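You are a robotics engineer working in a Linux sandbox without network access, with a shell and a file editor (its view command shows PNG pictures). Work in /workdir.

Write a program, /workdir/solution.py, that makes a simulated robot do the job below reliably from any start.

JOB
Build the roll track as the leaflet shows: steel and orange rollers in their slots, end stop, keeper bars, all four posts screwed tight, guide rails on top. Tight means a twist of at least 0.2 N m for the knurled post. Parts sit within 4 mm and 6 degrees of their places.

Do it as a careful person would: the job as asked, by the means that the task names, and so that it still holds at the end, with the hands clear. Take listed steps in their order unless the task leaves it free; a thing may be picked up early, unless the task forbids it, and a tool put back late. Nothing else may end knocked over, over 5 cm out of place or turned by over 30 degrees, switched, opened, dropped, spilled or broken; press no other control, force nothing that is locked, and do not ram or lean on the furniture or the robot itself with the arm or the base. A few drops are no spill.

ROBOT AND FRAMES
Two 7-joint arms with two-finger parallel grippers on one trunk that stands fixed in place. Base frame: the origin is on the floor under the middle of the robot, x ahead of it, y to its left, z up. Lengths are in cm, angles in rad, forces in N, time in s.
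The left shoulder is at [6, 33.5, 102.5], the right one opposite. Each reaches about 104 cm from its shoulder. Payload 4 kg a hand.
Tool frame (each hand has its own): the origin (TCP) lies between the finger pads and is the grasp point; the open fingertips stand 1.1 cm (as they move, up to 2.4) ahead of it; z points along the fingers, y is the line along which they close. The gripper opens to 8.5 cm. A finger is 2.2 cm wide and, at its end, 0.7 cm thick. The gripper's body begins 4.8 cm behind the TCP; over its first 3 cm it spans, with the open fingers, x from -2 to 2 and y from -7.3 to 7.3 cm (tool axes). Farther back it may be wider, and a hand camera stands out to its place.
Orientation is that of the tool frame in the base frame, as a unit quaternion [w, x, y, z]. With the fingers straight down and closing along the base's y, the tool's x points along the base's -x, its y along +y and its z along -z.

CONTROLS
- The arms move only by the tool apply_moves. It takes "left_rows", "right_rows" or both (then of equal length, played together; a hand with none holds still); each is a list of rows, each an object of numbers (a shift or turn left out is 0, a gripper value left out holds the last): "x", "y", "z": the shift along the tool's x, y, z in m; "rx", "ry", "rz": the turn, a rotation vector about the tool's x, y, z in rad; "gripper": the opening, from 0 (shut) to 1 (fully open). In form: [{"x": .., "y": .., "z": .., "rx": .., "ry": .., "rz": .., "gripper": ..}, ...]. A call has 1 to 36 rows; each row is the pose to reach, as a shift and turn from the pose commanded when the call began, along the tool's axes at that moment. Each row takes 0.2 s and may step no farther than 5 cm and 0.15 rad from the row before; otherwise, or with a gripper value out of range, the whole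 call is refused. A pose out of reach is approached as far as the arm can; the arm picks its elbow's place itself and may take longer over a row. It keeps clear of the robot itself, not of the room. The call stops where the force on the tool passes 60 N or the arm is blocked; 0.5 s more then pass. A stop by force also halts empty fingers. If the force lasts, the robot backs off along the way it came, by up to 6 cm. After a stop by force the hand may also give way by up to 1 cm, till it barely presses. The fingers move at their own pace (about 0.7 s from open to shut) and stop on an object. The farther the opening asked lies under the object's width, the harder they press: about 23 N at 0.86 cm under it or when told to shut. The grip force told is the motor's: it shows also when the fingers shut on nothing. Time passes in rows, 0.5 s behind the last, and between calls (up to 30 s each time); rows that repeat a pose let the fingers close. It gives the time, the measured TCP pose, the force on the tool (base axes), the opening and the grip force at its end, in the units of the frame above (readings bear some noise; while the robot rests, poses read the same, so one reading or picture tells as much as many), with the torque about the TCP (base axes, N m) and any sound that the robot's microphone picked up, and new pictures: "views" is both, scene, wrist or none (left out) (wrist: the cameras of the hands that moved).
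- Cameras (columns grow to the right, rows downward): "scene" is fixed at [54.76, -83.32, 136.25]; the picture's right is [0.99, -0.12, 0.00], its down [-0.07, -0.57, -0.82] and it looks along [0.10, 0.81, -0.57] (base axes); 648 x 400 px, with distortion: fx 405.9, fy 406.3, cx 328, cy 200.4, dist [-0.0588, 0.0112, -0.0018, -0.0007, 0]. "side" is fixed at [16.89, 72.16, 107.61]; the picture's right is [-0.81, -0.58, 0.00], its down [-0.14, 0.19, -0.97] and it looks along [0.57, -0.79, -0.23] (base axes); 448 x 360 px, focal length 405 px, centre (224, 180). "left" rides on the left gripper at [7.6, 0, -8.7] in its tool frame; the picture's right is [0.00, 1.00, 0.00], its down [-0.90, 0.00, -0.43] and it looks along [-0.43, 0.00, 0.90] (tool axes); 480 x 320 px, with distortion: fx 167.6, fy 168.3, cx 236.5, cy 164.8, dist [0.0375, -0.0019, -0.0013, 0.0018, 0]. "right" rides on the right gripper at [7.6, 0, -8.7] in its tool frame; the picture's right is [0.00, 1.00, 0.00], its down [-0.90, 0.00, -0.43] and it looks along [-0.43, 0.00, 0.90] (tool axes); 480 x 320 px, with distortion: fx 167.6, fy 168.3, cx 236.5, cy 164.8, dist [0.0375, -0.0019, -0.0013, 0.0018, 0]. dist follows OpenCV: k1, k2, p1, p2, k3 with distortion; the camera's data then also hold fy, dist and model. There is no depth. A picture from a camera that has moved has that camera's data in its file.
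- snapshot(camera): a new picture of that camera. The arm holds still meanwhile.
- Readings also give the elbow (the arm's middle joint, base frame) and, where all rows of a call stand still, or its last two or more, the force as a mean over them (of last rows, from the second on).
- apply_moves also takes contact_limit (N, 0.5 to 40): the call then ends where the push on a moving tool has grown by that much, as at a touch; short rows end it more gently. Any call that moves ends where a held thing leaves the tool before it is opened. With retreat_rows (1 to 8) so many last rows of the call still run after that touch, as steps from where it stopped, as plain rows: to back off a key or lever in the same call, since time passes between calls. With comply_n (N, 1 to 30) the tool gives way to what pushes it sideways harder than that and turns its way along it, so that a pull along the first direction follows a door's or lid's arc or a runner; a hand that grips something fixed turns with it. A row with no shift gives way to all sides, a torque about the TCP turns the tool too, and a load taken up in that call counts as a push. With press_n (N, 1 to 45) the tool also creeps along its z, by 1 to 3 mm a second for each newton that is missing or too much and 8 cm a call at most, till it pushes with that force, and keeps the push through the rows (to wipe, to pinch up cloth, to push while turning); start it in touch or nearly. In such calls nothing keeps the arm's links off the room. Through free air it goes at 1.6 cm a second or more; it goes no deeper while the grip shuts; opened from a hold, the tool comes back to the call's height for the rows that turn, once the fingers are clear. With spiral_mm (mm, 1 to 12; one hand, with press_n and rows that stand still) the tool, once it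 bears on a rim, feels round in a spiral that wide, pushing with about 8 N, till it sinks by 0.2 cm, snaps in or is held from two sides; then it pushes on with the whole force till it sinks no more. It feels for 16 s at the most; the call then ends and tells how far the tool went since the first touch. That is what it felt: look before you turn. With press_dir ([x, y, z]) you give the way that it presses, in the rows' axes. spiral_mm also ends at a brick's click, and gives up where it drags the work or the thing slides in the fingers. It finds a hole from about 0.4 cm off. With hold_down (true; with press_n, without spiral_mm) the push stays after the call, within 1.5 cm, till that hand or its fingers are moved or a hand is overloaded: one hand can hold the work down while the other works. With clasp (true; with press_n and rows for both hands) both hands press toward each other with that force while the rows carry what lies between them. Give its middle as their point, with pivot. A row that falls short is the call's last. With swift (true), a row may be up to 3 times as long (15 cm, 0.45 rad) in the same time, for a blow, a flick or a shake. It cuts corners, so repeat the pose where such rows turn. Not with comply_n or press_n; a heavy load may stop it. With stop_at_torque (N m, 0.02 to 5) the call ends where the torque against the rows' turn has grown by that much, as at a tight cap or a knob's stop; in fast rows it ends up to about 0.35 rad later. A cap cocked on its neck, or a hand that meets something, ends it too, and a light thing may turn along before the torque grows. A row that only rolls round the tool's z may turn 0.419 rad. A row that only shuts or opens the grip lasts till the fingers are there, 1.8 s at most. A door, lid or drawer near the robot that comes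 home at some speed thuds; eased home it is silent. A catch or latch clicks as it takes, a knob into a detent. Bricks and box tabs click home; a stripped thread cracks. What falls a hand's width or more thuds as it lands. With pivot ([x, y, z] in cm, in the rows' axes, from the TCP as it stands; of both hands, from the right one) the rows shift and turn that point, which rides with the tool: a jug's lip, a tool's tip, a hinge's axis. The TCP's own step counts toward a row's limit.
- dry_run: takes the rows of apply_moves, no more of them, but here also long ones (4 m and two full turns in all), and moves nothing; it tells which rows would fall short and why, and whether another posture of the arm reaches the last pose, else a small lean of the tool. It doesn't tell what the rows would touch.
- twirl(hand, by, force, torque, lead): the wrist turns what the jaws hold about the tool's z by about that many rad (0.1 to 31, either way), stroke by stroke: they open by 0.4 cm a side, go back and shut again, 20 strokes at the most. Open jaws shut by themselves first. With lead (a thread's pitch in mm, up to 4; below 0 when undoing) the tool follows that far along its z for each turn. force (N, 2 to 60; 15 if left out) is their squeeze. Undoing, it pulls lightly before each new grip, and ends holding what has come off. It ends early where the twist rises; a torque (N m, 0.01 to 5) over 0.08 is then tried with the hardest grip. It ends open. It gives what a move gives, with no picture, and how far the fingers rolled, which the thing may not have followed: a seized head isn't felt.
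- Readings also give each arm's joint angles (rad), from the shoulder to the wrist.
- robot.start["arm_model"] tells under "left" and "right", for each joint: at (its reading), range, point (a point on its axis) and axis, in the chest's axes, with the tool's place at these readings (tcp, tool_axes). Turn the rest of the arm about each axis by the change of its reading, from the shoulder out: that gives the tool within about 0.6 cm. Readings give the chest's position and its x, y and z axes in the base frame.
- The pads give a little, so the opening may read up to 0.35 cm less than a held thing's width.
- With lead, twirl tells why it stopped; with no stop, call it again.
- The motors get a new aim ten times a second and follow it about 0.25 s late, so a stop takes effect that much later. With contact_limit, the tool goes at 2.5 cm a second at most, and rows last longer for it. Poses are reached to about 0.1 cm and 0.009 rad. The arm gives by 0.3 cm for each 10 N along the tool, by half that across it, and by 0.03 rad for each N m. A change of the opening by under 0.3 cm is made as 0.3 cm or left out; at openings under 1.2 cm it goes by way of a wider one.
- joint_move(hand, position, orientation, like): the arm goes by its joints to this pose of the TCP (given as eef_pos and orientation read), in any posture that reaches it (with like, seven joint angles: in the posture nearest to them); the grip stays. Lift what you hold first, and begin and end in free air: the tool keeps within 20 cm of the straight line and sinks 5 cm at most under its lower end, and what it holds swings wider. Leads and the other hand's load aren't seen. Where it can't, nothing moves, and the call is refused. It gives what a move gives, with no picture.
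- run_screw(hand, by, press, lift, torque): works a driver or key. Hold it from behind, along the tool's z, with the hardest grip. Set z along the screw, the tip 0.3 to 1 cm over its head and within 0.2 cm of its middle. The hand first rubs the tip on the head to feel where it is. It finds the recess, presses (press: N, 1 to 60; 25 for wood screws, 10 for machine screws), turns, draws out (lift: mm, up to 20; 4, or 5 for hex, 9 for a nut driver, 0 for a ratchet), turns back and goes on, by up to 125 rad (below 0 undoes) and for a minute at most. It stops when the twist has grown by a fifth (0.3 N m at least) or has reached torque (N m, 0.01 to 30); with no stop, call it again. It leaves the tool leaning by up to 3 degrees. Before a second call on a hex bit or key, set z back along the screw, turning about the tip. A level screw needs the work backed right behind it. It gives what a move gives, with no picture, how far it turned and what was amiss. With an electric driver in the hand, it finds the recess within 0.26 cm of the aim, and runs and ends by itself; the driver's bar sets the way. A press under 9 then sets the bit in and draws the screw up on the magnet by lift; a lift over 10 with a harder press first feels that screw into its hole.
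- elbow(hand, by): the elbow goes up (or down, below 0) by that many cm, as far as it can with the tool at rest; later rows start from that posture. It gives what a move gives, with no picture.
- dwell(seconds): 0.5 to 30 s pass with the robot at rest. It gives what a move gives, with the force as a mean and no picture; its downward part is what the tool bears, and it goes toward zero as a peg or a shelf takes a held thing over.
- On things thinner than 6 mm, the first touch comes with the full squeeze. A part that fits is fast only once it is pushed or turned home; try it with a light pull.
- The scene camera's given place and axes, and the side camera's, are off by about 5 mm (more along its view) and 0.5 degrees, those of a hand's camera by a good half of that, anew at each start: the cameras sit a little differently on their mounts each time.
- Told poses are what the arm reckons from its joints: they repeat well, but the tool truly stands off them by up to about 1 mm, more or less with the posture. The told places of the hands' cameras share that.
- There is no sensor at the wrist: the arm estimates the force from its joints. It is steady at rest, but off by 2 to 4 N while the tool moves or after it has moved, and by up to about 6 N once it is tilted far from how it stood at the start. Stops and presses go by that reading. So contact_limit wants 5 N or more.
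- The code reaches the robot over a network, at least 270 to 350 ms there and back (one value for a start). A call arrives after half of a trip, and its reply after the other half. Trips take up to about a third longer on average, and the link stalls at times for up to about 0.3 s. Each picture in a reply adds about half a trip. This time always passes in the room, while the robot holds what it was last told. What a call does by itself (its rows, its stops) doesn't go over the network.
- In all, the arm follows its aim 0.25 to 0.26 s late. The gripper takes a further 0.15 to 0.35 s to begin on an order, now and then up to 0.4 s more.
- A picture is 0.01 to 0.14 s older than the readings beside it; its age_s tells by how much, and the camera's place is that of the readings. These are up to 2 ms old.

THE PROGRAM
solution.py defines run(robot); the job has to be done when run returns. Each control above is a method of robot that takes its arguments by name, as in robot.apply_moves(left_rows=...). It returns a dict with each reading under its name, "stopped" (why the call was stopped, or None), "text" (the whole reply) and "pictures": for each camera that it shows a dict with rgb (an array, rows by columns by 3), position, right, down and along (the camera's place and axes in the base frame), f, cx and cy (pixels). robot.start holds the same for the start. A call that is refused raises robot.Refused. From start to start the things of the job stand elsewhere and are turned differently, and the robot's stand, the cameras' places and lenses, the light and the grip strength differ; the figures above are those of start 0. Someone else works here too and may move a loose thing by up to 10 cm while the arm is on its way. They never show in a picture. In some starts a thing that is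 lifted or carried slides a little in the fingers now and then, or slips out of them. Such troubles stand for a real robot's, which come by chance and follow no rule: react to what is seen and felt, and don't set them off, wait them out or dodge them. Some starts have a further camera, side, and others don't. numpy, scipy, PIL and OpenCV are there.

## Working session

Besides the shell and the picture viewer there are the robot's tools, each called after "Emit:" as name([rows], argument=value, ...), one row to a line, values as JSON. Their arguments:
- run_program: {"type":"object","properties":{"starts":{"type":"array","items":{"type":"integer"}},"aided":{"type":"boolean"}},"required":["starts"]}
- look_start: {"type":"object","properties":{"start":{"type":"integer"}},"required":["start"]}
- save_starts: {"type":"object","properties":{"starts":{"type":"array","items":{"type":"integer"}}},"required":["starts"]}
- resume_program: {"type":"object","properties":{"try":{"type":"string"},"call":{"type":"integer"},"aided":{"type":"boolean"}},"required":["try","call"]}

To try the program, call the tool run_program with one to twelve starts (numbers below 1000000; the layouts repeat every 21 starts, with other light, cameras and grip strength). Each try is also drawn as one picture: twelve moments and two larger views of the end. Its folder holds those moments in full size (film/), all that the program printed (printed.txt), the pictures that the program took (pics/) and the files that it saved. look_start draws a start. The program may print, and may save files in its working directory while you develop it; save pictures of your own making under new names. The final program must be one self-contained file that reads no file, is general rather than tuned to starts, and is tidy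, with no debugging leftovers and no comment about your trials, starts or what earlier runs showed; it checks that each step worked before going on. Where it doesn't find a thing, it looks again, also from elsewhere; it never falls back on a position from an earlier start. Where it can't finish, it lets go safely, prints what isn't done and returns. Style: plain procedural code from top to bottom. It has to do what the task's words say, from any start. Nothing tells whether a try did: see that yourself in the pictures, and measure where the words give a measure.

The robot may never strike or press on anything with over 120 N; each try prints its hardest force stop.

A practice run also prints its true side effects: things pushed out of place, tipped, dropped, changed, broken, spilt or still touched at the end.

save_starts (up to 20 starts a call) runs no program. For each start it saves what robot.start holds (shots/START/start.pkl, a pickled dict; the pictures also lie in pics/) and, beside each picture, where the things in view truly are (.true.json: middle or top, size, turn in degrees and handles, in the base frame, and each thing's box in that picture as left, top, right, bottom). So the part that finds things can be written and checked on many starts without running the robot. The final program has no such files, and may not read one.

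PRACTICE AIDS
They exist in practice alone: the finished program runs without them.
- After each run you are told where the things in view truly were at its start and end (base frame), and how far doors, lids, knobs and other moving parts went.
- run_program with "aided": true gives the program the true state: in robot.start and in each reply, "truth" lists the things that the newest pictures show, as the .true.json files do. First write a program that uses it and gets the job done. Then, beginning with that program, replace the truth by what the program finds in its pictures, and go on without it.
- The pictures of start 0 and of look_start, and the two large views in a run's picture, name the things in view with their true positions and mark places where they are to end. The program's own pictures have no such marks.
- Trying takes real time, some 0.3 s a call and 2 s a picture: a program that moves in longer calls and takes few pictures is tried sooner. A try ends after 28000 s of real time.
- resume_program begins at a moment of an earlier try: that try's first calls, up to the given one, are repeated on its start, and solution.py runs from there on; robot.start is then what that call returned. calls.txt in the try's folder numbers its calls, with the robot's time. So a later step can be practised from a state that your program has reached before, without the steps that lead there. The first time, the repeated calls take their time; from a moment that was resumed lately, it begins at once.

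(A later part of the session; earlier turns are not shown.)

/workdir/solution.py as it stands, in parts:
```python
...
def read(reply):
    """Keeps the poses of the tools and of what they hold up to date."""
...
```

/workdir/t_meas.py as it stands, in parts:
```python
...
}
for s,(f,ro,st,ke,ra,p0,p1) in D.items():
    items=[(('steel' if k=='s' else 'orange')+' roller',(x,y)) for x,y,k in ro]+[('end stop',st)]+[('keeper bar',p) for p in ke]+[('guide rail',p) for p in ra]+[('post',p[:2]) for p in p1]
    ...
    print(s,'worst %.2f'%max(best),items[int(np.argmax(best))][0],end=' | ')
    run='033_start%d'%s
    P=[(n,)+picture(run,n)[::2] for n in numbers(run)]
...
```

Emit:
run_program(starts=[137,138,139,140,141,142,143,144,145,146,147,148])

```text
start 137: the program ran to its end; ended at 2010 s after 623 calls; force stops 0; side effects: none; picture: runs/039_start137/film.png
truly, at the start (base frame, cm): track frame middle [72.6, -2.3, 77.3], turned -93.0 degrees; steel roller middle [77.4, 23.0, 76.4], turned -96.0 degrees; steel roller middle [76.6, -31.4, 76.4], turned -95.0 degrees; rubber brake roller middle [78.8, 36.9, 76.4], turned -96.0 degrees; steel roller middle [77.2, -24.4, 76.4], turned -95.0 degrees; rubber brake roller middle [78.1, 30.0, 76.4], turned -96.0 degrees; end stop middle [75.6, -41.6, 76.5], turned -85.0 degrees; keeper bar middle [61.0, 14.5, 74.4], turned -90.0 degrees; guide rail middle [54.8, 13.3, 74.6], turned -95.0 degrees; keeper bar middle [61.0, -14.5, 74.4], turned -90.0 degrees; guide rail middle [57.2, -16.1, 74.6], turned -91.0 degrees; knurled post middle [58.2, 35.9, 77.0], turned -111.0 degrees; knurled post middle [64.8, -23.9, 77.0], turned -90.0 degrees; knurled post middle [66.5, 32.4, 77.0],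 turned -95.0 degrees; knurled post middle [56.7, -33.6, 77.0], turned -124.0 degrees; short roller rack middle [76.9, -27.8, 74.5], turned -95.0 degrees
truly, at the end (base frame, cm): track frame middle [70.6, -2.3, 77.3], turned -93.0 degrees; steel roller middle [71.1, 9.8, 78.0], turned -93.0 degrees; steel roller middle [70.2, -6.3, 78.0], turned -93.0 degrees; rubber brake roller middle [69.9, -11.7, 78.0], turned -93.0 degrees; steel roller middle [70.8, 4.4, 78.0], turned -93.0 degrees; rubber brake roller middle [70.7, -1.0, 78.0], turned -93.0 degrees; end stop middle [69.8, -16.1, 79.5], turned -93.0 degrees; keeper bar middle [63.5, -0.6, 78.9], turned -93.0 degrees; guide rail middle [63.5, -0.6, 84.4], turned -93.0 degrees; keeper bar middle [77.8, -1.4, 78.9], turned -94.0 degrees; guide rail middle [77.7, -1.4, 84.4], turned -93.0 degrees; knurled post middle [78.2, 6.8, 82.4], turned 176.0 degrees; knurled post middle [63.1, -8.6, 82.4], turned -79.0 degrees; knurled post middle [64.0, 7.5, 82.4], turned -168.0 degrees; knurled post middle [77.3, -9.4, 82.4], turned -106.0 degrees; short roller rack middle [76.9, -27.9, 74.5], turned -95.0 degrees
Setback: the fingers met something on the way to the guide rail.
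The roll track is built.

start 138: the program ran to its end; ended at 1766 s after 555 calls; force stops 0; side effects: none; picture: runs/039_start138/film.png
truly, at the start (base frame, cm): track frame middle [78.9, -0.9, 77.3], turned -90.0 degrees; steel roller middle [75.4, 19.6, 76.4], turned -94.0 degrees; steel roller middle [74.0, -30.9, 76.4], turned -94.0 degrees; rubber brake roller middle [76.4, 33.6, 76.4], turned -94.0 degrees; steel roller middle [74.4, -23.9, 76.4], turned -94.0 degrees; rubber brake roller middle [75.9, 26.6, 76.4], turned -94.0 degrees; end stop middle [67.6, -37.6, 76.5], turned -78.0 degrees; keeper bar middle [61.2, 13.9, 74.4], turned -95.0 degrees; guide rail middle [56.3, 14.5, 74.6], turned -90.0 degrees; keeper bar middle [60.4, -13.4, 74.4], turned -93.0 degrees; guide rail middle [53.9, -13.1, 74.6], turned -88.0 degrees; knurled post middle [57.4, 32.8, 77.0], turned -75.0 degrees; knurled post middle [57.1, -33.4, 77.0], turned -94.0 degrees; knurled post middle [62.6, 36.0, 77.0], turned -107.0 degrees; knurled post middle [61.6, -31.3, 77.0], turned -91.0 degrees; short roller rack middle [74.2, -27.2, 74.5], turned -94.0 degrees
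truly, at the end (base frame, cm): track frame middle [76.7, -1.1, 77.3], turned -90.0 degrees; steel roller middle [76.6, 11.0, 78.0], turned -90.0 degrees; steel roller middle [76.5, -5.1, 78.0], turned -90.0 degrees; rubber brake roller middle [76.6, 0.3, 78.0], turned -90.0 degrees; steel roller middle [76.5, 5.6, 78.0], turned -90.0 degrees; rubber brake roller middle [76.5, -10.5, 78.0], turned -90.0 degrees; end stop middle [76.6, -15.0, 79.5], turned -90.0 degrees; keeper bar middle [69.5, 0.3, 78.9], turned -91.0 degrees; guide rail middle [83.7, 0.2, 84.4], turned -90.0 degrees; keeper bar middle [83.8, 0.3, 78.9], turned -90.0 degrees; guide rail middle [69.5, 0.2, 84.4], turned -90.0 degrees; knurled post middle [69.6, 8.4, 82.4], turned -151.0 degrees; knurled post middle [83.8, -7.9, 82.4], turned -75.0 degrees; knurled post middle [83.8, 8.3, 82.4], turned 154.0 degrees; knurled post middle [69.6, -7.8, 82.4], turned -74.0 degrees; short roller rack middle [74.2, -27.3, 74.5], turned -94.0 degrees
The roll track is built.

start 139: the program ran to its end; ended at 1651 s after 482 calls; force stops 0; side effects: none; picture: runs/039_start139/film.png
truly, at the start (base frame, cm): track frame middle [75.7, 0.7, 77.3], turned -96.0 degrees; steel roller middle [77.2, 26.7, 76.4], turned -92.0 degrees; steel roller middle [75.8, -28.5, 76.4], turned -97.0 degrees; rubber brake roller middle [77.7, 40.7, 76.4], turned -92.0 degrees; steel roller middle [76.7, -21.6, 76.4], turned -97.0 degrees; rubber brake roller middle [77.5, 33.7, 76.4], turned -92.0 degrees; end stop middle [68.3, -39.9, 76.5], turned -103.0 degrees; keeper bar middle [59.9, 12.9, 74.4], turned -90.0 degrees; guide rail middle [54.6, 13.6, 74.6], turned -88.0 degrees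; keeper bar middle [63.1, -14.0, 74.4], turned -89.0 degrees; guide rail middle [57.1, -14.2, 74.6], turned -101.0 degrees; knurled post middle [64.7, 22.1, 77.0], turned -91.0 degrees; knurled post middle [58.5, -37.7, 77.0], turned -99.0 degrees; knurled post middle [65.9, 34.6, 77.0], turned -96.0 degrees; knurled post middle [60.2, -32.7, 77.0], turned -101.0 degrees; long roller rack middle [77.5, 33.9, 74.5], turned -92.0 degrees
truly, at the end (base frame, cm): track frame middle [73.4, 0.0, 77.3], turned -96.0 degrees; steel roller middle [74.5, 12.1, 78.0], turned -96.0 degrees; steel roller middle [72.9, -3.9, 78.0], turned -96.0 degrees; rubber brake roller middle [73.5, 1.4, 78.0], turned -96.0 degrees; steel roller middle [73.9, 6.7, 78.0], turned -96.0 degrees; rubber brake roller middle [72.4, -9.3, 78.0], turned -95.0 degrees; end stop middle [72.0, -13.8, 79.5], turned -96.0 degrees; keeper bar middle [80.6, 0.7, 78.9], turned -96.0 degrees; guide rail middle [80.6, 0.7, 84.4], turned -96.0 degrees; keeper bar middle [66.5, 2.0, 78.9], turned -95.0 degrees; guide rail middle [66.4, 2.0, 84.4], turned -96.0 degrees; knurled post middle [67.3, 10.1, 82.4], turned -161.0 degrees; knurled post middle [79.9, -7.4, 82.4], turned -78.0 degrees; knurled post middle [81.5, 8.7, 82.4], turned -164.0 degrees; knurled post middle [65.7, -6.0, 82.4], turned -85.0 degrees; long roller rack middle [77.5, 33.7, 74.5], turned -92.0 degrees
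The roll track is built.

start 140: the program ran to its end; ended at 1622 s after 476 calls; force stops 0; side effects: none; picture: runs/039_start140/film.png
truly, at the start (base frame, cm): track frame middle [74.1, 0.0, 77.3], turned -97.0 degrees; steel roller middle [78.5, 22.9, 76.4], turned -75.0 degrees; steel roller middle [74.7, -28.7, 76.4], turned -101.0 degrees; rubber brake roller middle [75.0, 36.5, 76.4], turned -75.0 degrees; steel roller middle [76.0, -21.9, 76.4], turned -101.0 degrees; rubber brake roller middle [76.7, 29.7, 76.4], turned -75.0 degrees; end stop middle [75.4, -36.6, 76.5], turned -85.0 degrees; keeper bar middle [60.5, 15.1, 74.4], turned -89.0 degrees; guide rail middle [56.6, 15.6, 74.6], turned -91.0 degrees; keeper bar middle [61.6, -17.8, 74.4], turned -91.0 degrees; guide rail middle [55.9, -17.3, 74.6], turned -95.0 degrees; knurled post middle [57.9, 36.7, 77.0], turned -81.0 degrees; knurled post middle [55.6, -35.6, 77.0], turned -112.0 degrees; knurled post middle [65.8, 19.5, 77.0], turned -106.0 degrees; knurled post middle [62.8, -35.9, 77.0], turned -56.0 degrees; short roller rack middle [75.4, -25.2, 74.5], turned -101.0 degrees
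truly, at the end (base frame, cm): track frame middle [72.0, -0.6, 77.3], turned -96.0 degrees; steel roller middle [73.0, 11.6, 78.0], turned -96.0 degrees; steel roller middle [71.4, -4.5, 78.0], turned -96.0 degrees; rubber brake roller middle [72.0, 0.8, 78.0], turned -96.0 degrees; steel roller middle [72.4, 6.2, 78.0], turned -96.0 degrees; rubber brake roller middle [70.8, -9.9, 78.0], turned -96.0 degrees; end stop middle [70.5, -14.3, 79.5], turned -96.0 degrees; keeper bar middle [79.2, 0.1, 78.9], turned -96.0 degrees; guide rail middle [79.1, 0.1, 84.4], turned -96.0 degrees; keeper bar middle [65.0, 1.6, 78.9], turned -96.0 degrees; guide rail middle [64.9, 1.5, 84.4], turned -96.0 degrees; knurled post middle [80.0, 8.2, 82.4], turned -149.0 degrees; knurled post middle [64.2, -6.5, 82.4], turned -97.0 degrees; knurled post middle [65.8, 9.6, 82.4], turned -148.0 degrees; knurled post middle [78.3, -7.9, 82.4], turned -39.0 degrees; long roller rack middle [76.7, 29.8, 74.5], turned -75.0 degrees
The roll track is built.

start 141: the program ran to its end; ended at 1791 s after 530 calls; force stops 0; side effects: none; picture: runs/039_start141/film.png
truly, at the start (base frame, cm): track frame middle [71.6, 2.1, 77.3], turned -89.0 degrees; steel roller middle [74.4, 24.6, 76.4], turned -104.0 degrees; steel roller middle [77.5, -28.7, 76.4], turned -77.0 degrees; rubber brake roller middle [77.8, 38.2, 76.4], turned -104.0 degrees; steel roller middle [75.8, -21.9, 76.4], turned -77.0 degrees; rubber brake roller middle [76.1, 31.4, 76.4], turned -104.0 degrees; end stop middle [75.9, -41.5, 76.5], turned -59.0 degrees; keeper bar middle [59.9, 16.4, 74.4], turned -91.0 degrees; guide rail middle [56.2, 14.9, 74.6], turned -91.0 degrees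; keeper bar middle [60.0, -13.1, 74.4], turned -90.0 degrees; guide rail middle [54.9, -13.5, 74.6], turned -95.0 degrees; knurled post middle [55.1, 35.2, 77.0], turned -104.0 degrees; knurled post middle [59.0, -31.8, 77.0], turned -90.0 degrees; knurled post middle [64.4, 34.6, 77.0], turned -60.0 degrees; knurled post middle [66.5, -30.5, 77.0], turned -92.0 degrees; long roller rack middle [76.2, 31.5, 74.5], turned -104.0 degrees
truly, at the end (base frame, cm): track frame middle [69.7, 2.0, 77.3], turned -89.0 degrees; steel roller middle [69.3, 14.2, 78.0], turned -89.0 degrees; steel roller middle [69.7, -2.0, 78.0], turned -89.0 degrees; rubber brake roller middle [69.7, 3.4, 78.0], turned -89.0 degrees; steel roller middle [69.4, 8.7, 78.0], turned -89.0 degrees; rubber brake roller middle [69.8, -7.4, 78.0], turned -89.0 degrees; end stop middle [69.8, -11.8, 79.5], turned -89.0 degrees; keeper bar middle [76.9, 3.5, 78.9], turned -89.0 degrees; guide rail middle [76.7, 3.4, 84.4], turned -89.0 degrees; keeper bar middle [62.6, 3.4, 78.9], turned -89.0 degrees; guide rail middle [62.5, 3.3, 84.4], turned -89.0 degrees; knurled post middle [76.7, 11.6, 82.4], turned -171.0 degrees; knurled post middle [76.9, -4.6, 82.4], turned -77.0 degrees; knurled post middle [62.5, 11.4, 82.4], turned -135.0 degrees; knurled post middle [62.7, -4.8, 82.4], turned -73.0 degrees; long roller rack middle [76.2, 31.5, 74.5], turned -104.0 degrees
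The roll track is built.

start 142: the program ran to its end; ended at 2307 s after 766 calls; force stops 0; side effects: none; picture: runs/039_start142/film.png
truly, at the start (base frame, cm): track frame middle [78.0, 2.3, 77.3], turned -94.0 degrees; steel roller middle [73.7, 25.8, 76.4], turned -100.0 degrees; steel roller middle [76.1, -28.8, 76.4], turned -66.0 degrees; rubber brake roller middle [76.2, 39.6, 76.4], turned -100.0 degrees; steel roller middle [73.3, -22.4, 76.4], turned -66.0 degrees; rubber brake roller middle [75.0, 32.7, 76.4], turned -100.0 degrees; end stop middle [63.7, -39.4, 76.5], turned -64.0 degrees; keeper bar middle [62.6, 13.5, 74.4], turned -91.0 degrees; guide rail middle [56.4, 14.0, 74.6], turned -82.0 degrees; keeper bar middle [61.2, -13.9, 74.4], turned -90.0 degrees; guide rail middle [56.2, -14.5, 74.6], turned -89.0 degrees; knurled post middle [57.2, 35.0, 77.0], turned -100.0 degrees; knurled post middle [57.7, -31.9, 77.0], turned -93.0 degrees; knurled post middle [58.0, 30.3, 77.0], turned -89.0 degrees; knurled post middle [64.7, -31.0, 77.0], turned -61.0 degrees; short roller rack middle [74.6, -25.5, 74.5], turned -66.0 degrees
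truly, at the end (base frame, cm): track frame middle [75.7, 1.8, 77.3], turned -94.0 degrees; steel roller middle [76.4, 14.0, 78.0], turned -94.0 degrees; steel roller middle [75.3, -2.1, 78.0], turned -94.0 degrees; rubber brake roller middle [75.8, 3.2, 78.0], turned -94.0 degrees; steel roller middle [76.0, 8.6, 78.0], turned -94.0 degrees; rubber brake roller middle [74.9, -7.5, 78.0], turned -94.0 degrees; end stop middle [74.7, -12.0, 79.5], turned -94.0 degrees; keeper bar middle [83.0, 2.7, 78.9], turned -94.0 degrees; guide rail middle [82.8, 2.8, 84.4], turned -94.0 degrees; keeper bar middle [68.7, 3.7, 78.9], turned -94.0 degrees; guide rail middle [68.7, 3.6, 84.4], turned -94.0 degrees; knurled post middle [83.5, 10.8, 82.4], turned -171.0 degrees; knurled post middle [82.4, -5.3, 82.4], turned -80.0 degrees; knurled post middle [69.3, 11.8, 82.4], turned -158.0 degrees; knurled post middle [68.2, -4.4, 82.4], turned -41.0 degrees; long roller rack middle [75.0, 32.8, 74.5], turned -100.0 degrees
The roll track is built.

start 143: the program ran to its end; ended at 2098 s after 653 calls; force stops 0; side effects: none; picture: runs/039_start143/film.png
truly, at the start (base frame, cm): track frame middle [75.9, 0.9, 77.3], turned -76.0 degrees; steel roller middle [72.8, 24.3, 76.4], turned -103.0 degrees; steel roller middle [78.1, -29.4, 76.4], turned -76.0 degrees; rubber brake roller middle [75.9, 37.9, 76.4], turned -103.0 degrees; steel roller middle [76.4, -22.6, 76.4], turned -76.0 degrees; rubber brake roller middle [74.4, 31.1, 76.4], turned -103.0 degrees; end stop middle [70.8, -41.6, 76.5], turned -104.0 degrees; keeper bar middle [61.4, 15.8, 74.4], turned -91.0 degrees; guide rail middle [54.9, 14.3, 74.6], turned -87.0 degrees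; keeper bar middle [60.5, -14.4, 74.4], turned -94.0 degrees; guide rail middle [53.8, -17.6, 74.6], turned -91.0 degrees; knurled post middle [63.2, 38.9, 77.0], turned -117.0 degrees; knurled post middle [57.0, -35.0, 77.0], turned -76.0 degrees; knurled post middle [61.7, 31.4, 77.0], turned -91.0 degrees; knurled post middle [64.6, -32.7, 77.0], turned -88.0 degrees
truly, at the end (base frame, cm): track frame middle [73.7, 1.2, 77.3], turned -77.0 degrees; steel roller middle [70.7, 13.0, 78.0], turned -77.0 degrees; steel roller middle [74.4, -2.7, 78.0], turned -77.0 degrees; rubber brake roller middle [73.3, 2.5, 78.0], turned -77.0 degrees; steel roller middle [72.0, 7.7, 78.0], turned -77.0 degrees; rubber brake roller middle [75.6, -8.0, 78.0], turned -77.0 degrees; end stop middle [76.8, -12.3, 79.5], turned -77.0 degrees; keeper bar middle [80.3, 4.1, 78.9], turned -77.0 degrees; guide rail middle [80.2, 4.1, 84.4], turned -77.0 degrees; keeper bar middle [66.4, 0.9, 78.9], turned -77.0 degrees; guide rail middle [66.4, 0.8, 84.4], turned -77.0 degrees; knurled post middle [78.5, 12.0, 82.4], turned -166.0 degrees; knurled post middle [82.1, -3.7, 82.4], turned -30.0 degrees; knurled post middle [64.6, 8.8, 82.4], turned -141.0 degrees; knurled post middle [68.3, -7.0, 82.4], turned -53.0 degrees; long roller rack middle [74.4, 31.2, 74.5], turned -103.0 degrees
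The roll track is built.

start 144: the program ran to its end; ended at 2230 s after 730 calls; force stops 0; side effects: none; picture: runs/039_start144/film.png
truly, at the start (base frame, cm): track frame middle [73.0, -0.9, 77.3], turned -92.0 degrees; steel roller middle [71.4, 23.0, 76.4], turned -126.0 degrees; steel roller middle [78.2, -30.0, 76.4], turned -81.0 degrees; rubber brake roller middle [79.6, 34.4, 76.4], turned -126.0 degrees; steel roller middle [77.0, -23.1, 76.4], turned -81.0 degrees; rubber brake roller middle [75.5, 28.7, 76.4], turned -126.0 degrees; end stop middle [62.4, -40.8, 76.5], turned -126.0 degrees; keeper bar middle [60.6, 14.6, 74.4], turned -89.0 degrees; guide rail middle [55.7, 13.4, 74.6], turned -89.0 degrees; keeper bar middle [60.3, -13.3, 74.4], turned -88.0 degrees; guide rail middle [55.1, -15.3, 74.6], turned -94.0 degrees; knurled post middle [56.3, 31.3, 77.0], turned -67.0 degrees; knurled post middle [54.1, -32.0, 77.0], turned -85.0 degrees; knurled post middle [63.1, 33.5, 77.0], turned -100.0 degrees; knurled post middle [63.7, -30.5, 77.0], turned -81.0 degrees; short roller rack middle [77.6, -26.4, 74.5], turned -81.0 degrees
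truly, at the end (base frame, cm): track frame middle [71.0, -1.4, 77.3], turned -93.0 degrees; steel roller middle [71.5, 10.7, 78.0], turned -93.0 degrees; steel roller middle [70.7, -5.4, 78.0], turned -93.0 degrees; rubber brake roller middle [70.4, -10.8, 78.0], turned -92.0 degrees; steel roller middle [71.2, 5.4, 78.0], turned 87.0 degrees; rubber brake roller middle [71.1, 0.0, 78.0], turned -92.0 degrees; end stop middle [70.3, -15.2, 79.5], turned -93.0 degrees; keeper bar middle [64.0, 0.3, 78.9], turned -93.0 degrees; guide rail middle [63.9, 0.2, 84.4], turned -93.0 degrees; keeper bar middle [78.2, -0.3, 78.9], turned -92.0 degrees; guide rail middle [78.1, -0.4, 84.4], turned -92.0 degrees; knurled post middle [64.4, 8.4, 82.4], turned -131.0 degrees; knurled post middle [77.8, -8.4, 82.4], turned -65.0 degrees; knurled post middle [78.6, 7.8, 82.4], turned -167.0 degrees; knurled post middle [63.6, -7.8, 82.4], turned -58.0 degrees; long roller rack middle [75.5, 28.7, 74.5], turned -126.0 degrees
The roll track is built.

start 145: the program ran to its end; ended at 1632 s after 470 calls; force stops 0; side effects: none; picture: runs/039_start145/film.png
truly, at the start (base frame, cm): track frame middle [72.6, -0.7, 77.3], turned -88.0 degrees; steel roller middle [75.9, 21.2, 76.4], turned -101.0 degrees; steel roller middle [79.1, -30.7, 76.4], turned -83.0 degrees; rubber brake roller middle [78.6, 34.9, 76.4], turned -101.0 degrees; steel roller middle [78.3, -23.7, 76.4], turned -83.0 degrees; rubber brake roller middle [77.2, 28.0, 76.4], turned -101.0 degrees; end stop middle [70.5, -40.9, 76.5], turned -124.0 degrees; keeper bar middle [60.3, 15.8, 74.4], turned -93.0 degrees; guide rail middle [55.8, 12.4, 74.6], turned -88.0 degrees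; keeper bar middle [60.6, -11.8, 74.4], turned -94.0 degrees; guide rail middle [55.7, -15.2, 74.6], turned -92.0 degrees; knurled post middle [57.0, 33.8, 77.0], turned -119.0 degrees; knurled post middle [58.3, -34.0, 77.0], turned -81.0 degrees; knurled post middle [65.2, 32.6, 77.0], turned -72.0 degrees; knurled post middle [66.6, -21.3, 77.0], turned -100.0 degrees; long roller rack middle [77.3, 28.2, 74.5], turned -101.0 degrees
truly, at the end (base frame, cm): track frame middle [70.7, -1.1, 77.3], turned -89.0 degrees; steel roller middle [70.3, 11.1, 78.0], turned -89.0 degrees; steel roller middle [70.6, -5.0, 78.0], turned -89.0 degrees; rubber brake roller middle [70.6, 0.3, 78.0], turned -89.0 degrees; steel roller middle [70.4, 5.7, 78.0], turned -89.0 degrees; rubber brake roller middle [70.8, -10.4, 78.0], turned -89.0 degrees; end stop middle [71.0, -14.9, 79.5], turned -89.0 degrees; keeper bar middle [63.6, 0.3, 78.9], turned -89.0 degrees; guide rail middle [77.7, 0.4, 84.4], turned -89.0 degrees; keeper bar middle [77.8, 0.5, 78.9], turned -89.0 degrees; guide rail middle [63.5, 0.1, 84.4], turned -89.0 degrees; knurled post middle [77.6, 8.6, 82.4], turned 172.0 degrees; knurled post middle [78.0, -7.6, 82.4], turned -57.0 degrees; knurled post middle [63.4, 8.3, 82.4], turned -140.0 degrees; knurled post middle [63.8, -7.9, 82.4], turned -106.0 degrees; long roller rack middle [77.3, 28.1, 74.5], turned -101.0 degrees
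The roll track is built.

start 146: the program ran to its end; ended at 1917 s after 576 calls; force stops 0; side effects: none; picture: runs/039_start146/film.png
truly, at the start (base frame, cm): track frame middle [75.1, 0.9, 77.3], turned -79.0 degrees; steel roller middle [74.6, 24.9, 76.4], turned -105.0 degrees; steel roller middle [77.1, -31.6, 76.4], turned -84.0 degrees; rubber brake roller middle [78.3, 38.4, 76.4], turned -105.0 degrees; steel roller middle [76.4, -24.6, 76.4], turned -84.0 degrees; rubber brake roller middle [76.4, 31.6, 76.4], turned -105.0 degrees; end stop middle [71.2, -38.4, 76.5], turned -98.0 degrees; keeper bar middle [60.1, 16.1, 74.4], turned -93.0 degrees; guide rail middle [55.1, 12.2, 74.6], turned -90.0 degrees; keeper bar middle [60.7, -13.9, 74.4], turned -85.0 degrees; guide rail middle [55.7, -14.9, 74.6], turned -90.0 degrees; knurled post middle [55.6, 34.8, 77.0], turned -71.0 degrees; knurled post middle [55.9, -31.9, 77.0], turned -81.0 degrees; knurled post middle [63.0, 37.0, 77.0], turned -106.0 degrees; knurled post middle [62.2, -33.2, 77.0], turned -113.0 degrees; short roller rack middle [76.7, -27.9, 74.5], turned -84.0 degrees
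truly, at the end (base frame, cm): track frame middle [73.1, 0.9, 77.3], turned -80.0 degrees; steel roller middle [70.9, 12.8, 78.0], turned -80.0 degrees; steel roller middle [73.6, -3.0, 78.0], turned -80.0 degrees; rubber brake roller middle [72.8, 2.2, 78.0], turned -80.0 degrees; steel roller middle [71.8, 7.5, 78.0], turned -80.0 degrees; rubber brake roller middle [74.5, -8.4, 78.0], turned -80.0 degrees; end stop middle [75.3, -12.7, 79.5], turned -80.0 degrees; keeper bar middle [79.9, 3.5, 78.9], turned -81.0 degrees; guide rail middle [79.8, 3.4, 84.4], turned -80.0 degrees; keeper bar middle [65.8, 1.1, 78.9], turned -80.0 degrees; guide rail middle [65.8, 1.0, 84.4], turned -80.0 degrees; knurled post middle [64.5, 9.1, 82.4], turned -131.0 degrees; knurled post middle [67.2, -6.9, 82.4], turned -56.0 degrees; knurled post middle [78.5, 11.5, 82.4], turned -164.0 degrees; knurled post middle [81.2, -4.5, 82.4], turned -82.0 degrees; long roller rack middle [76.5, 31.7, 74.5], turned -105.0 degrees
Setback: the fingers missed the keeper bar.
The roll track is built.

start 147: the program ran to its end; ended at 2100 s after 664 calls; force stops 0; side effects: none; picture: runs/039_start147/film.png
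truly, at the start (base frame, cm): track frame middle [75.7, 1.3, 77.3], turned -97.0 degrees; steel roller middle [74.5, 22.7, 76.4], turned -99.0 degrees; steel roller middle [74.3, -30.3, 76.4], turned -77.0 degrees; rubber brake roller middle [76.7, 36.5, 76.4], turned -99.0 degrees; steel roller middle [72.7, -23.5, 76.4], turned -77.0 degrees; rubber brake roller middle [75.6, 29.6, 76.4], turned -99.0 degrees; end stop middle [76.0, -41.9, 76.5], turned -71.0 degrees; keeper bar middle [61.4, 17.1, 74.4], turned -82.0 degrees; guide rail middle [55.7, 15.2, 74.6], turned -87.0 degrees; keeper bar middle [60.4, -14.1, 74.4], turned -88.0 degrees; guide rail middle [56.1, -12.4, 74.6], turned -92.0 degrees; knurled post middle [65.6, 38.8, 77.0], turned -103.0 degrees; knurled post middle [64.6, -39.9, 77.0], turned -75.0 degrees; knurled post middle [60.2, 33.2, 77.0], turned -106.0 degrees; knurled post middle [62.7, -31.7, 77.0], turned -68.0 degrees; short roller rack middle [73.5, -26.8, 74.5], turned -77.0 degrees
truly, at the end (base frame, cm): track frame middle [73.5, 1.2, 77.3], turned -97.0 degrees; steel roller middle [74.8, 13.3, 78.0], turned -97.0 degrees; steel roller middle [72.9, -2.7, 78.0], turned -97.0 degrees; rubber brake roller middle [73.6, 2.6, 78.0], turned -97.0 degrees; steel roller middle [74.1, 7.9, 78.0], turned -97.0 degrees; rubber brake roller middle [72.3, -8.2, 78.0], turned -97.0 degrees; end stop middle [71.9, -12.6, 79.5], turned -97.0 degrees; keeper bar middle [80.7, 1.7, 78.9], turned -97.0 degrees; guide rail middle [80.7, 1.8, 84.4], turned -97.0 degrees; keeper bar middle [66.6, 3.4, 78.9], turned -97.0 degrees; guide rail middle [66.5, 3.3, 84.4], turned -97.0 degrees; knurled post middle [81.7, 9.8, 82.4], turned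 -173.0 degrees; knurled post middle [79.8, -6.3, 82.4], turned -57.0 degrees; knurled post middle [67.6, 11.4, 82.4], turned -174.0 degrees; knurled post middle [65.7, -4.7, 82.4], turned -47.0 degrees; short roller rack middle [73.5, -27.0, 74.5], turned -77.0 degrees
The roll track is built.

start 148: the program ran to its end; ended at 2054 s after 660 calls; force stops 0; side effects: none; picture: runs/039_start148/film.png
truly, at the start (base frame, cm): track frame middle [76.4, -1.3, 77.3], turned -81.0 degrees; steel roller middle [75.3, 26.8, 76.4], turned -99.0 degrees; steel roller middle [77.1, -30.1, 76.4], turned -90.0 degrees; rubber brake roller middle [77.5, 40.7, 76.4], turned -99.0 degrees; steel roller middle [77.1, -23.1, 76.4], turned -90.0 degrees; rubber brake roller middle [76.4, 33.8, 76.4], turned -99.0 degrees; end stop middle [76.1, -40.3, 76.5], turned -64.0 degrees; keeper bar middle [61.4, 13.6, 74.4], turned -90.0 degrees; guide rail middle [56.8, 14.1, 74.6], turned -84.0 degrees; keeper bar middle [61.5, -14.7, 74.4], turned -96.0 degrees; guide rail middle [54.9, -16.4, 74.6], turned -92.0 degrees; knurled post middle [56.0, 32.2, 77.0], turned -72.0 degrees; knurled post middle [64.0, -38.7, 77.0], turned -74.0 degrees; knurled post middle [62.9, 34.8, 77.0], turned -68.0 degrees; knurled post middle [61.5, -31.7, 77.0], turned -69.0 degrees; long roller rack middle [76.4, 33.9, 74.5], turned -99.0 degrees
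truly, at the end (base frame, cm): track frame middle [74.2, -1.3, 77.3], turned -82.0 degrees; steel roller middle [72.4, 10.8, 78.0], turned -82.0 degrees; steel roller middle [74.5, -5.2, 78.0], turned -82.0 degrees; rubber brake roller middle [75.2, -10.6, 78.0], turned -82.0 degrees; steel roller middle [73.1, 5.4, 78.0], turned -82.0 degrees; rubber brake roller middle [73.9, 0.1, 78.0], turned -83.0 degrees; end stop middle [76.0, -15.0, 79.5], turned -82.0 degrees; keeper bar middle [66.9, -0.8, 78.9], turned -83.0 degrees; guide rail middle [66.9, -0.9, 84.4], turned -82.0 degrees; keeper bar middle [81.1, 1.1, 78.9], turned -82.0 degrees; guide rail middle [81.0, 1.0, 84.4], turned -82.0 degrees; knurled post middle [65.9, 7.2, 82.4], turned -132.0 degrees; knurled post middle [82.1, -7.0, 82.4], turned -50.0 degrees; knurled post middle [80.0, 9.1, 82.4], turned -126.0 degrees; knurled post middle [68.1, -8.8, 82.4], turned -33.0 degrees; long roller rack middle [76.4, 33.7, 74.5], turned -99.0 degrees
The roll track is built.
```

```bash
cd /workdir; cat op.py | head -40; python3 - <<'E'
s=open('t_meas.py').read()
a=s.index('D={'); b=s.index('for s,(f,ro')
D='''D={
137:((70.6,-2.3,-93),[(71.1,9.8,'s'),(70.2,-6.3,'s'),(69.9,-11.7,'o'),(70.8,4.4,'s'),(70.7,-1,'o')],(69.8,-16.1),[(63.5,-.6),(77.8,-1.4)],[(63.5,-.6),(77.7,-1.4)],[(58.2,35.9,-111),(64.8,-23.9,-90),(66.5,32.4,-95),(56.7,-33.6,-124)],[(78.2,6.8,176),(63.1,-8.6,-79),(64,7.5,-168),(77.3,-9.4,-106)]),
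138:((76.7,-1.1,-90),[(76.6,11,'s'),(76.5,-5.1,'s'),(76.6,.3,'o'),(76.5,5.6,'s'),(76.5,-10.5,'o')],(76.6,-15),[(69.5,.3),(83.8,.3)],[(83.7,.2),(69.5,.2)],[(57.4,32.8,-75),(57.1,-33.4,-94),(62.6,36,-107),(61.6,-31.3,-91)],[(69.6,8.4,-151),(83.8,-7.9,-75),(83.8,8.3,154),(69.6,-7.8,-74)]),
139:((73.4,0,-96),[(74.5,12.1,'s'),(72.9,-3.9,'s'),(73.5,1.4,'o'),(73.9,6.7,'s'),(72.4,-9.3,'o')],(72,-13.8),[(80.6,.7),(66.5,2)],[(80.6,.7),(66.4,2)],[(64.7,22.1,-91),(58.5,-37.7,-99),(65.9,34.6,-96),(60.2,-32.7,-101)],[(67.3,10.1,-161),(79.9,-7.4,-78),(81.5,8.7,-164),(65.7,-6,-85)]),
140:((72,-.6,-96),[(73,11.6,'s'),(71.4,-4.5,'s'),(72,.8,'o'),(72.4,6.2,'s'),(70.8,-9.9,'o')],(70.5,-14.3),[(79.2,.1),(65,1.6)],[(79.1,.1),(64.9,1.5)],[(57.9,36.7,-81),(55.6,-35.6,-112),(65.8,19.5,-106),(62.8,-35.9,-56)],[(80,8.2,-149),(64.2,-6.5,-97),(65.8,9.6,-148),(78.3,-7.9,-39)]),
141:((69.7,2,-89),[(69.3,14.2,'s'),(69.7,-2,'s'),(69.7,3.4,'o'),(69.4,8.7,'s'),(69.8,-7.4,'o')],(69.8,-11.8),[(76.9,3.5),(62.6,3.4)],[(76.7,3.4),(62.5,3.3)],[(55.1,35.2,-104),(59,-31.8,-90),(64.4,34.6,-60),(66.5,-30.5,-92)],[(76.7,11.6,-171),(76.9,-4.6,-77),(62.5,11.4,-135),(62.7,-4.8,-73)]),
142:((75.7,1.8,-94),[(76.4,14,'s'),(75.3,-2.1,'s'),(75.8,3.2,'o'),(76,8.6,'s'),(74.9,-7.5,'o')],(74.7,-12),[(83,2.7),(68.7,3.7)],[(82.8,2.8),(68.7,3.6)],[(57.2,35,-100),(57.7,-31.9,-93),(58,30.3,-89),(64.7,-31,-61)],[(83.5,10.8,-171),(82.4,-5.3,-80),(69.3,11.8,-158),(68.2,-4.4,-41)]),
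143:((73.7,1.2,-77),[(70.7,13,'s'),(74.4,-2.7,'s'),(73.3,2.5,'o'),(72,7.7,'s'),(75.6,-8,'o')],(76.8,-12.3),[(80.3,4.1),(66.4,.9)],[(80.2,4.1),(66.4,.8)],[(63.2,38.9,-117),(57,-35,-76),(61.7,31.4,-91),(64.6,-32.7,-88)],[(78.5,12,-166),(82.1,-3.7,-30),(64.6,8.8,-141),(68.3,-7,-53)]),
144:((71,-1.4,-93),[(71.5,10.7,'s'),(70.7,-5.4,'s'),(70.4,-10.8,'o'),(71.2,5.4,'s'),(71.1,0,'o')],(70.3,-15.2),[(64,.3),(78.2,-.3)],[(63.9,.2),(78.1,-.4)],[(56.3,31.3,-67),(54.1,-32,-85),(63.1,33.5,-100),(63.7,-30.5,-81)],[(64.4,8.4,-131),(77.8,-8.4,-65),(78.6,7.8,-167),(63.6,-7.8,-58)]),
145:((70.7,-1.1,-89),[(70.3,11.1,'s'),(70.6,-5,'s'),(70.6,.3,'o'),(70.4,5.7,'s'),(70.8,-10.4,'o')],(71,-14.9),[(63.6,.3),(77.8,.5)],[(77.7,.4),(63.5,.1)],[(57,33.8,-119),(58.3,-34,-81),(65.2,32.6,-72),(66.6,-21.3,-100)],[(77.6,8.6,172),(78,-7.6,-57),(63.4,8.3,-140),(63.8,-7.9,-106)]),
146:((73.1,.9,-80),[(70.9,12.8,'s'),(73.6,-3,'s'),(72.8,2.2,'o'),(71.8,7.5,'s'),(74.5,-8.4,'o')],(75.3,-12.7),[(79.9,3.5),(65.8,1.1)],[(79.8,3.4),(65.8,1)],[(55.6,34.8,-71),(55.9,-31.9,-81),(63,37,-106),(62.2,-33.2,-113)],[(64.5,9.1,-131),(67.2,-6.9,-56),(78.5,11.5,-164),(81.2,-4.5,-82)]),
147:((73.5,1.2,-97),[(74.8,13.3,'s'),(72.9,-2.7,'s'),(73.6,2.6,'o'),(74.1,7.9,'s'),(72.3,-8.2,'o')],(71.9,-12.6),[(80.7,1.7),(66.6,3.4)],[(80.7,1.8),(66.5,3.3)],[(65.6,38.8,-103),(64.6,-39.9,-75),(60.2,33.2,-106),(62.7,-31.7,-68)],[(81.7,9.8,-173),(79.8,-6.3,-57),(67.6,11.4,-174),(65.7,-4.7,-47)]),
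148:((74.2,-1.3,-82),[(72.4,10.8,'s'),(74.5,-5.2,'s'),(75.2,-10.6,'o'),(73.1,5.4,'s'),(73.9,.1,'o')],(76,-15),[(66.9,-.8),(81.1,1.1)],[(66.9,-.9),(81,1)],[(56,32.2,-72),(64,-38.7,-74),(62.9,34.8,-68),(61.5,-31.7,-69)],[(65.9,7.2,-132),(82.1,-7,-50),(80,9.1,-126),(68.1,-8.8,-33)]),
}
'''
open('t_meas2.py','w').write((s[:a]+D+s[b:]).replace('033_start','039_start'))
E
python3 t_meas2.py; cmp solution.py final_v4.py; grep -il "crack\|thud" runs/039*/*.txt; head -c 600 runs/039_start137/calls.txt | tail -3; grep -h -v "apply_moves$\|twirl$\|joint_move$" runs/039*/calls.txt | cut -d' ' -f4- | cut -c1-110 | sed 's/[0-9.]\+/N/g' | sort | uniq -c | sort -rn | head -20
```

```text
# offline views from the pictures of a final run
from ov import *
import ov,json,os
def picture(run,n):
    f=glob.glob('/workdir/runs/%s/pics/%03d_*.json'%(run,n))[0];p=json.load(open(f));h=f.split('_')[-1][:-5]
    p['rgb']=cv2.imread(f[:-4]+'png')[:,:,::-1]
    C=np.array([p[k] for k in('right','down','along')]).T
    a=np.arctan2(.43,.90);M=np.array([[0,1,0],[-np.cos(a),0,-np.sin(a)],[-np.sin(a),0,np.cos(a)]]).T
    T=np.eye(4);T[:3,:3]=Rotation.from_matrix(C@M.T).as_matrix();T[:3,3]=np.array(p['position'])-T[:3,:3]@CAMERA_MOUNT
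    return h,p,T
def loadp(run,n,width=8.5):
    h,p,T=picture(run,n);world['tool'][h]=T;return make_view(h,p,T,width)
def numbers(run): return sorted({int(os.path.basename(f)[:3]) for f in glob.glob('/workdir/runs/%s/pics/*.json'%run)}-{0})
def start(run):
    f='/tmp/w_%s.pkl'%run
    if os.path.exists(f): world.clear();world.update(pickle.load(open(f,'rb')));return
    class R: start=pickle.load(open('/workdir/shots/0/start.pkl','rb'))
    begin(R);ns=iter(numbers(run));keep=ov.look_with_both,ov.swing,ov.note
    ov.look_with_both=lambda s:[loadp(run,next(ns)) for _ in 'lr'];ov.swing=lambda *a:0;ov.note=lambda *a:0
    survey();ov.look_with_both,ov.swing,ov.note=keep
    pickle.dump({k:v for k,v in world.items() if k!='robot'},open(f,'wb'))
def sheet(ims):
    if len(ims)%2: ims.append(0*ims[0])
    cv2.imwrite('/workdir/pics/a.png',np.vstack([np.hstack(ims[i:i+2]) for i in range(0,len(ims),2)]))
137 worst 0.19 orange roller |  25.3(-44,64)  31.2(45,64)  25.1(-44,64)  26.3(43,53) 
138 worst 0.23 steel roller |  24.4(-38,25)  24.9(46,55)  39.4(-30,61)  28.7(44,68) 
139 worst 0.18 steel roller |  18.4(-44,23)  20.4(43,29)  18.2(-45,62)  22.0(46,66) 
140 worst 0.28 steel roller |  18.1(-46,65)  24.1(44,66)  21.4(-75,65)  21.6(45,57) 
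141 worst 0.23 steel roller |  23.3(-45,61)  38.9(38,52)  29.9(-44,67)  25.4(46,65) 
142 worst 0.18 orange roller |  21.3(-44,63)  21.8(51,52)  16.6(-41,63)  20.2(46,64) 
143 worst 0.25 orange roller |  20.3(-48,60)  19.1(37,49)  17.9(-44,65)  23.3(44,60) 
144 worst 0.16 orange roller |  16.4(-45,23)  18.1(49,53)  19.3(-44,62)  19.4(45,68) 
145 worst 0.21 steel roller |  25.1(-45,66)  24.0(43,58)  24.0(-44,61)  25.6(71,61) 
146 worst 0.21 steel roller |  24.2(-44,57)  33.1(41,59)  21.3(-43,60)  33.1(36,55) 
147 worst 0.18 steel roller |  18.2(-44,61)  18.0(46,54)  15.4(-44,63)  18.7(43,64) 
148 worst 0.24 orange roller |  22.8(-44,21)  23.0(50,39)  20.4(-44,59)  23.0(39,61) 
26 93.7 s apply_moves
27 95.2 s apply_moves
28 97.0 s apply_move
```

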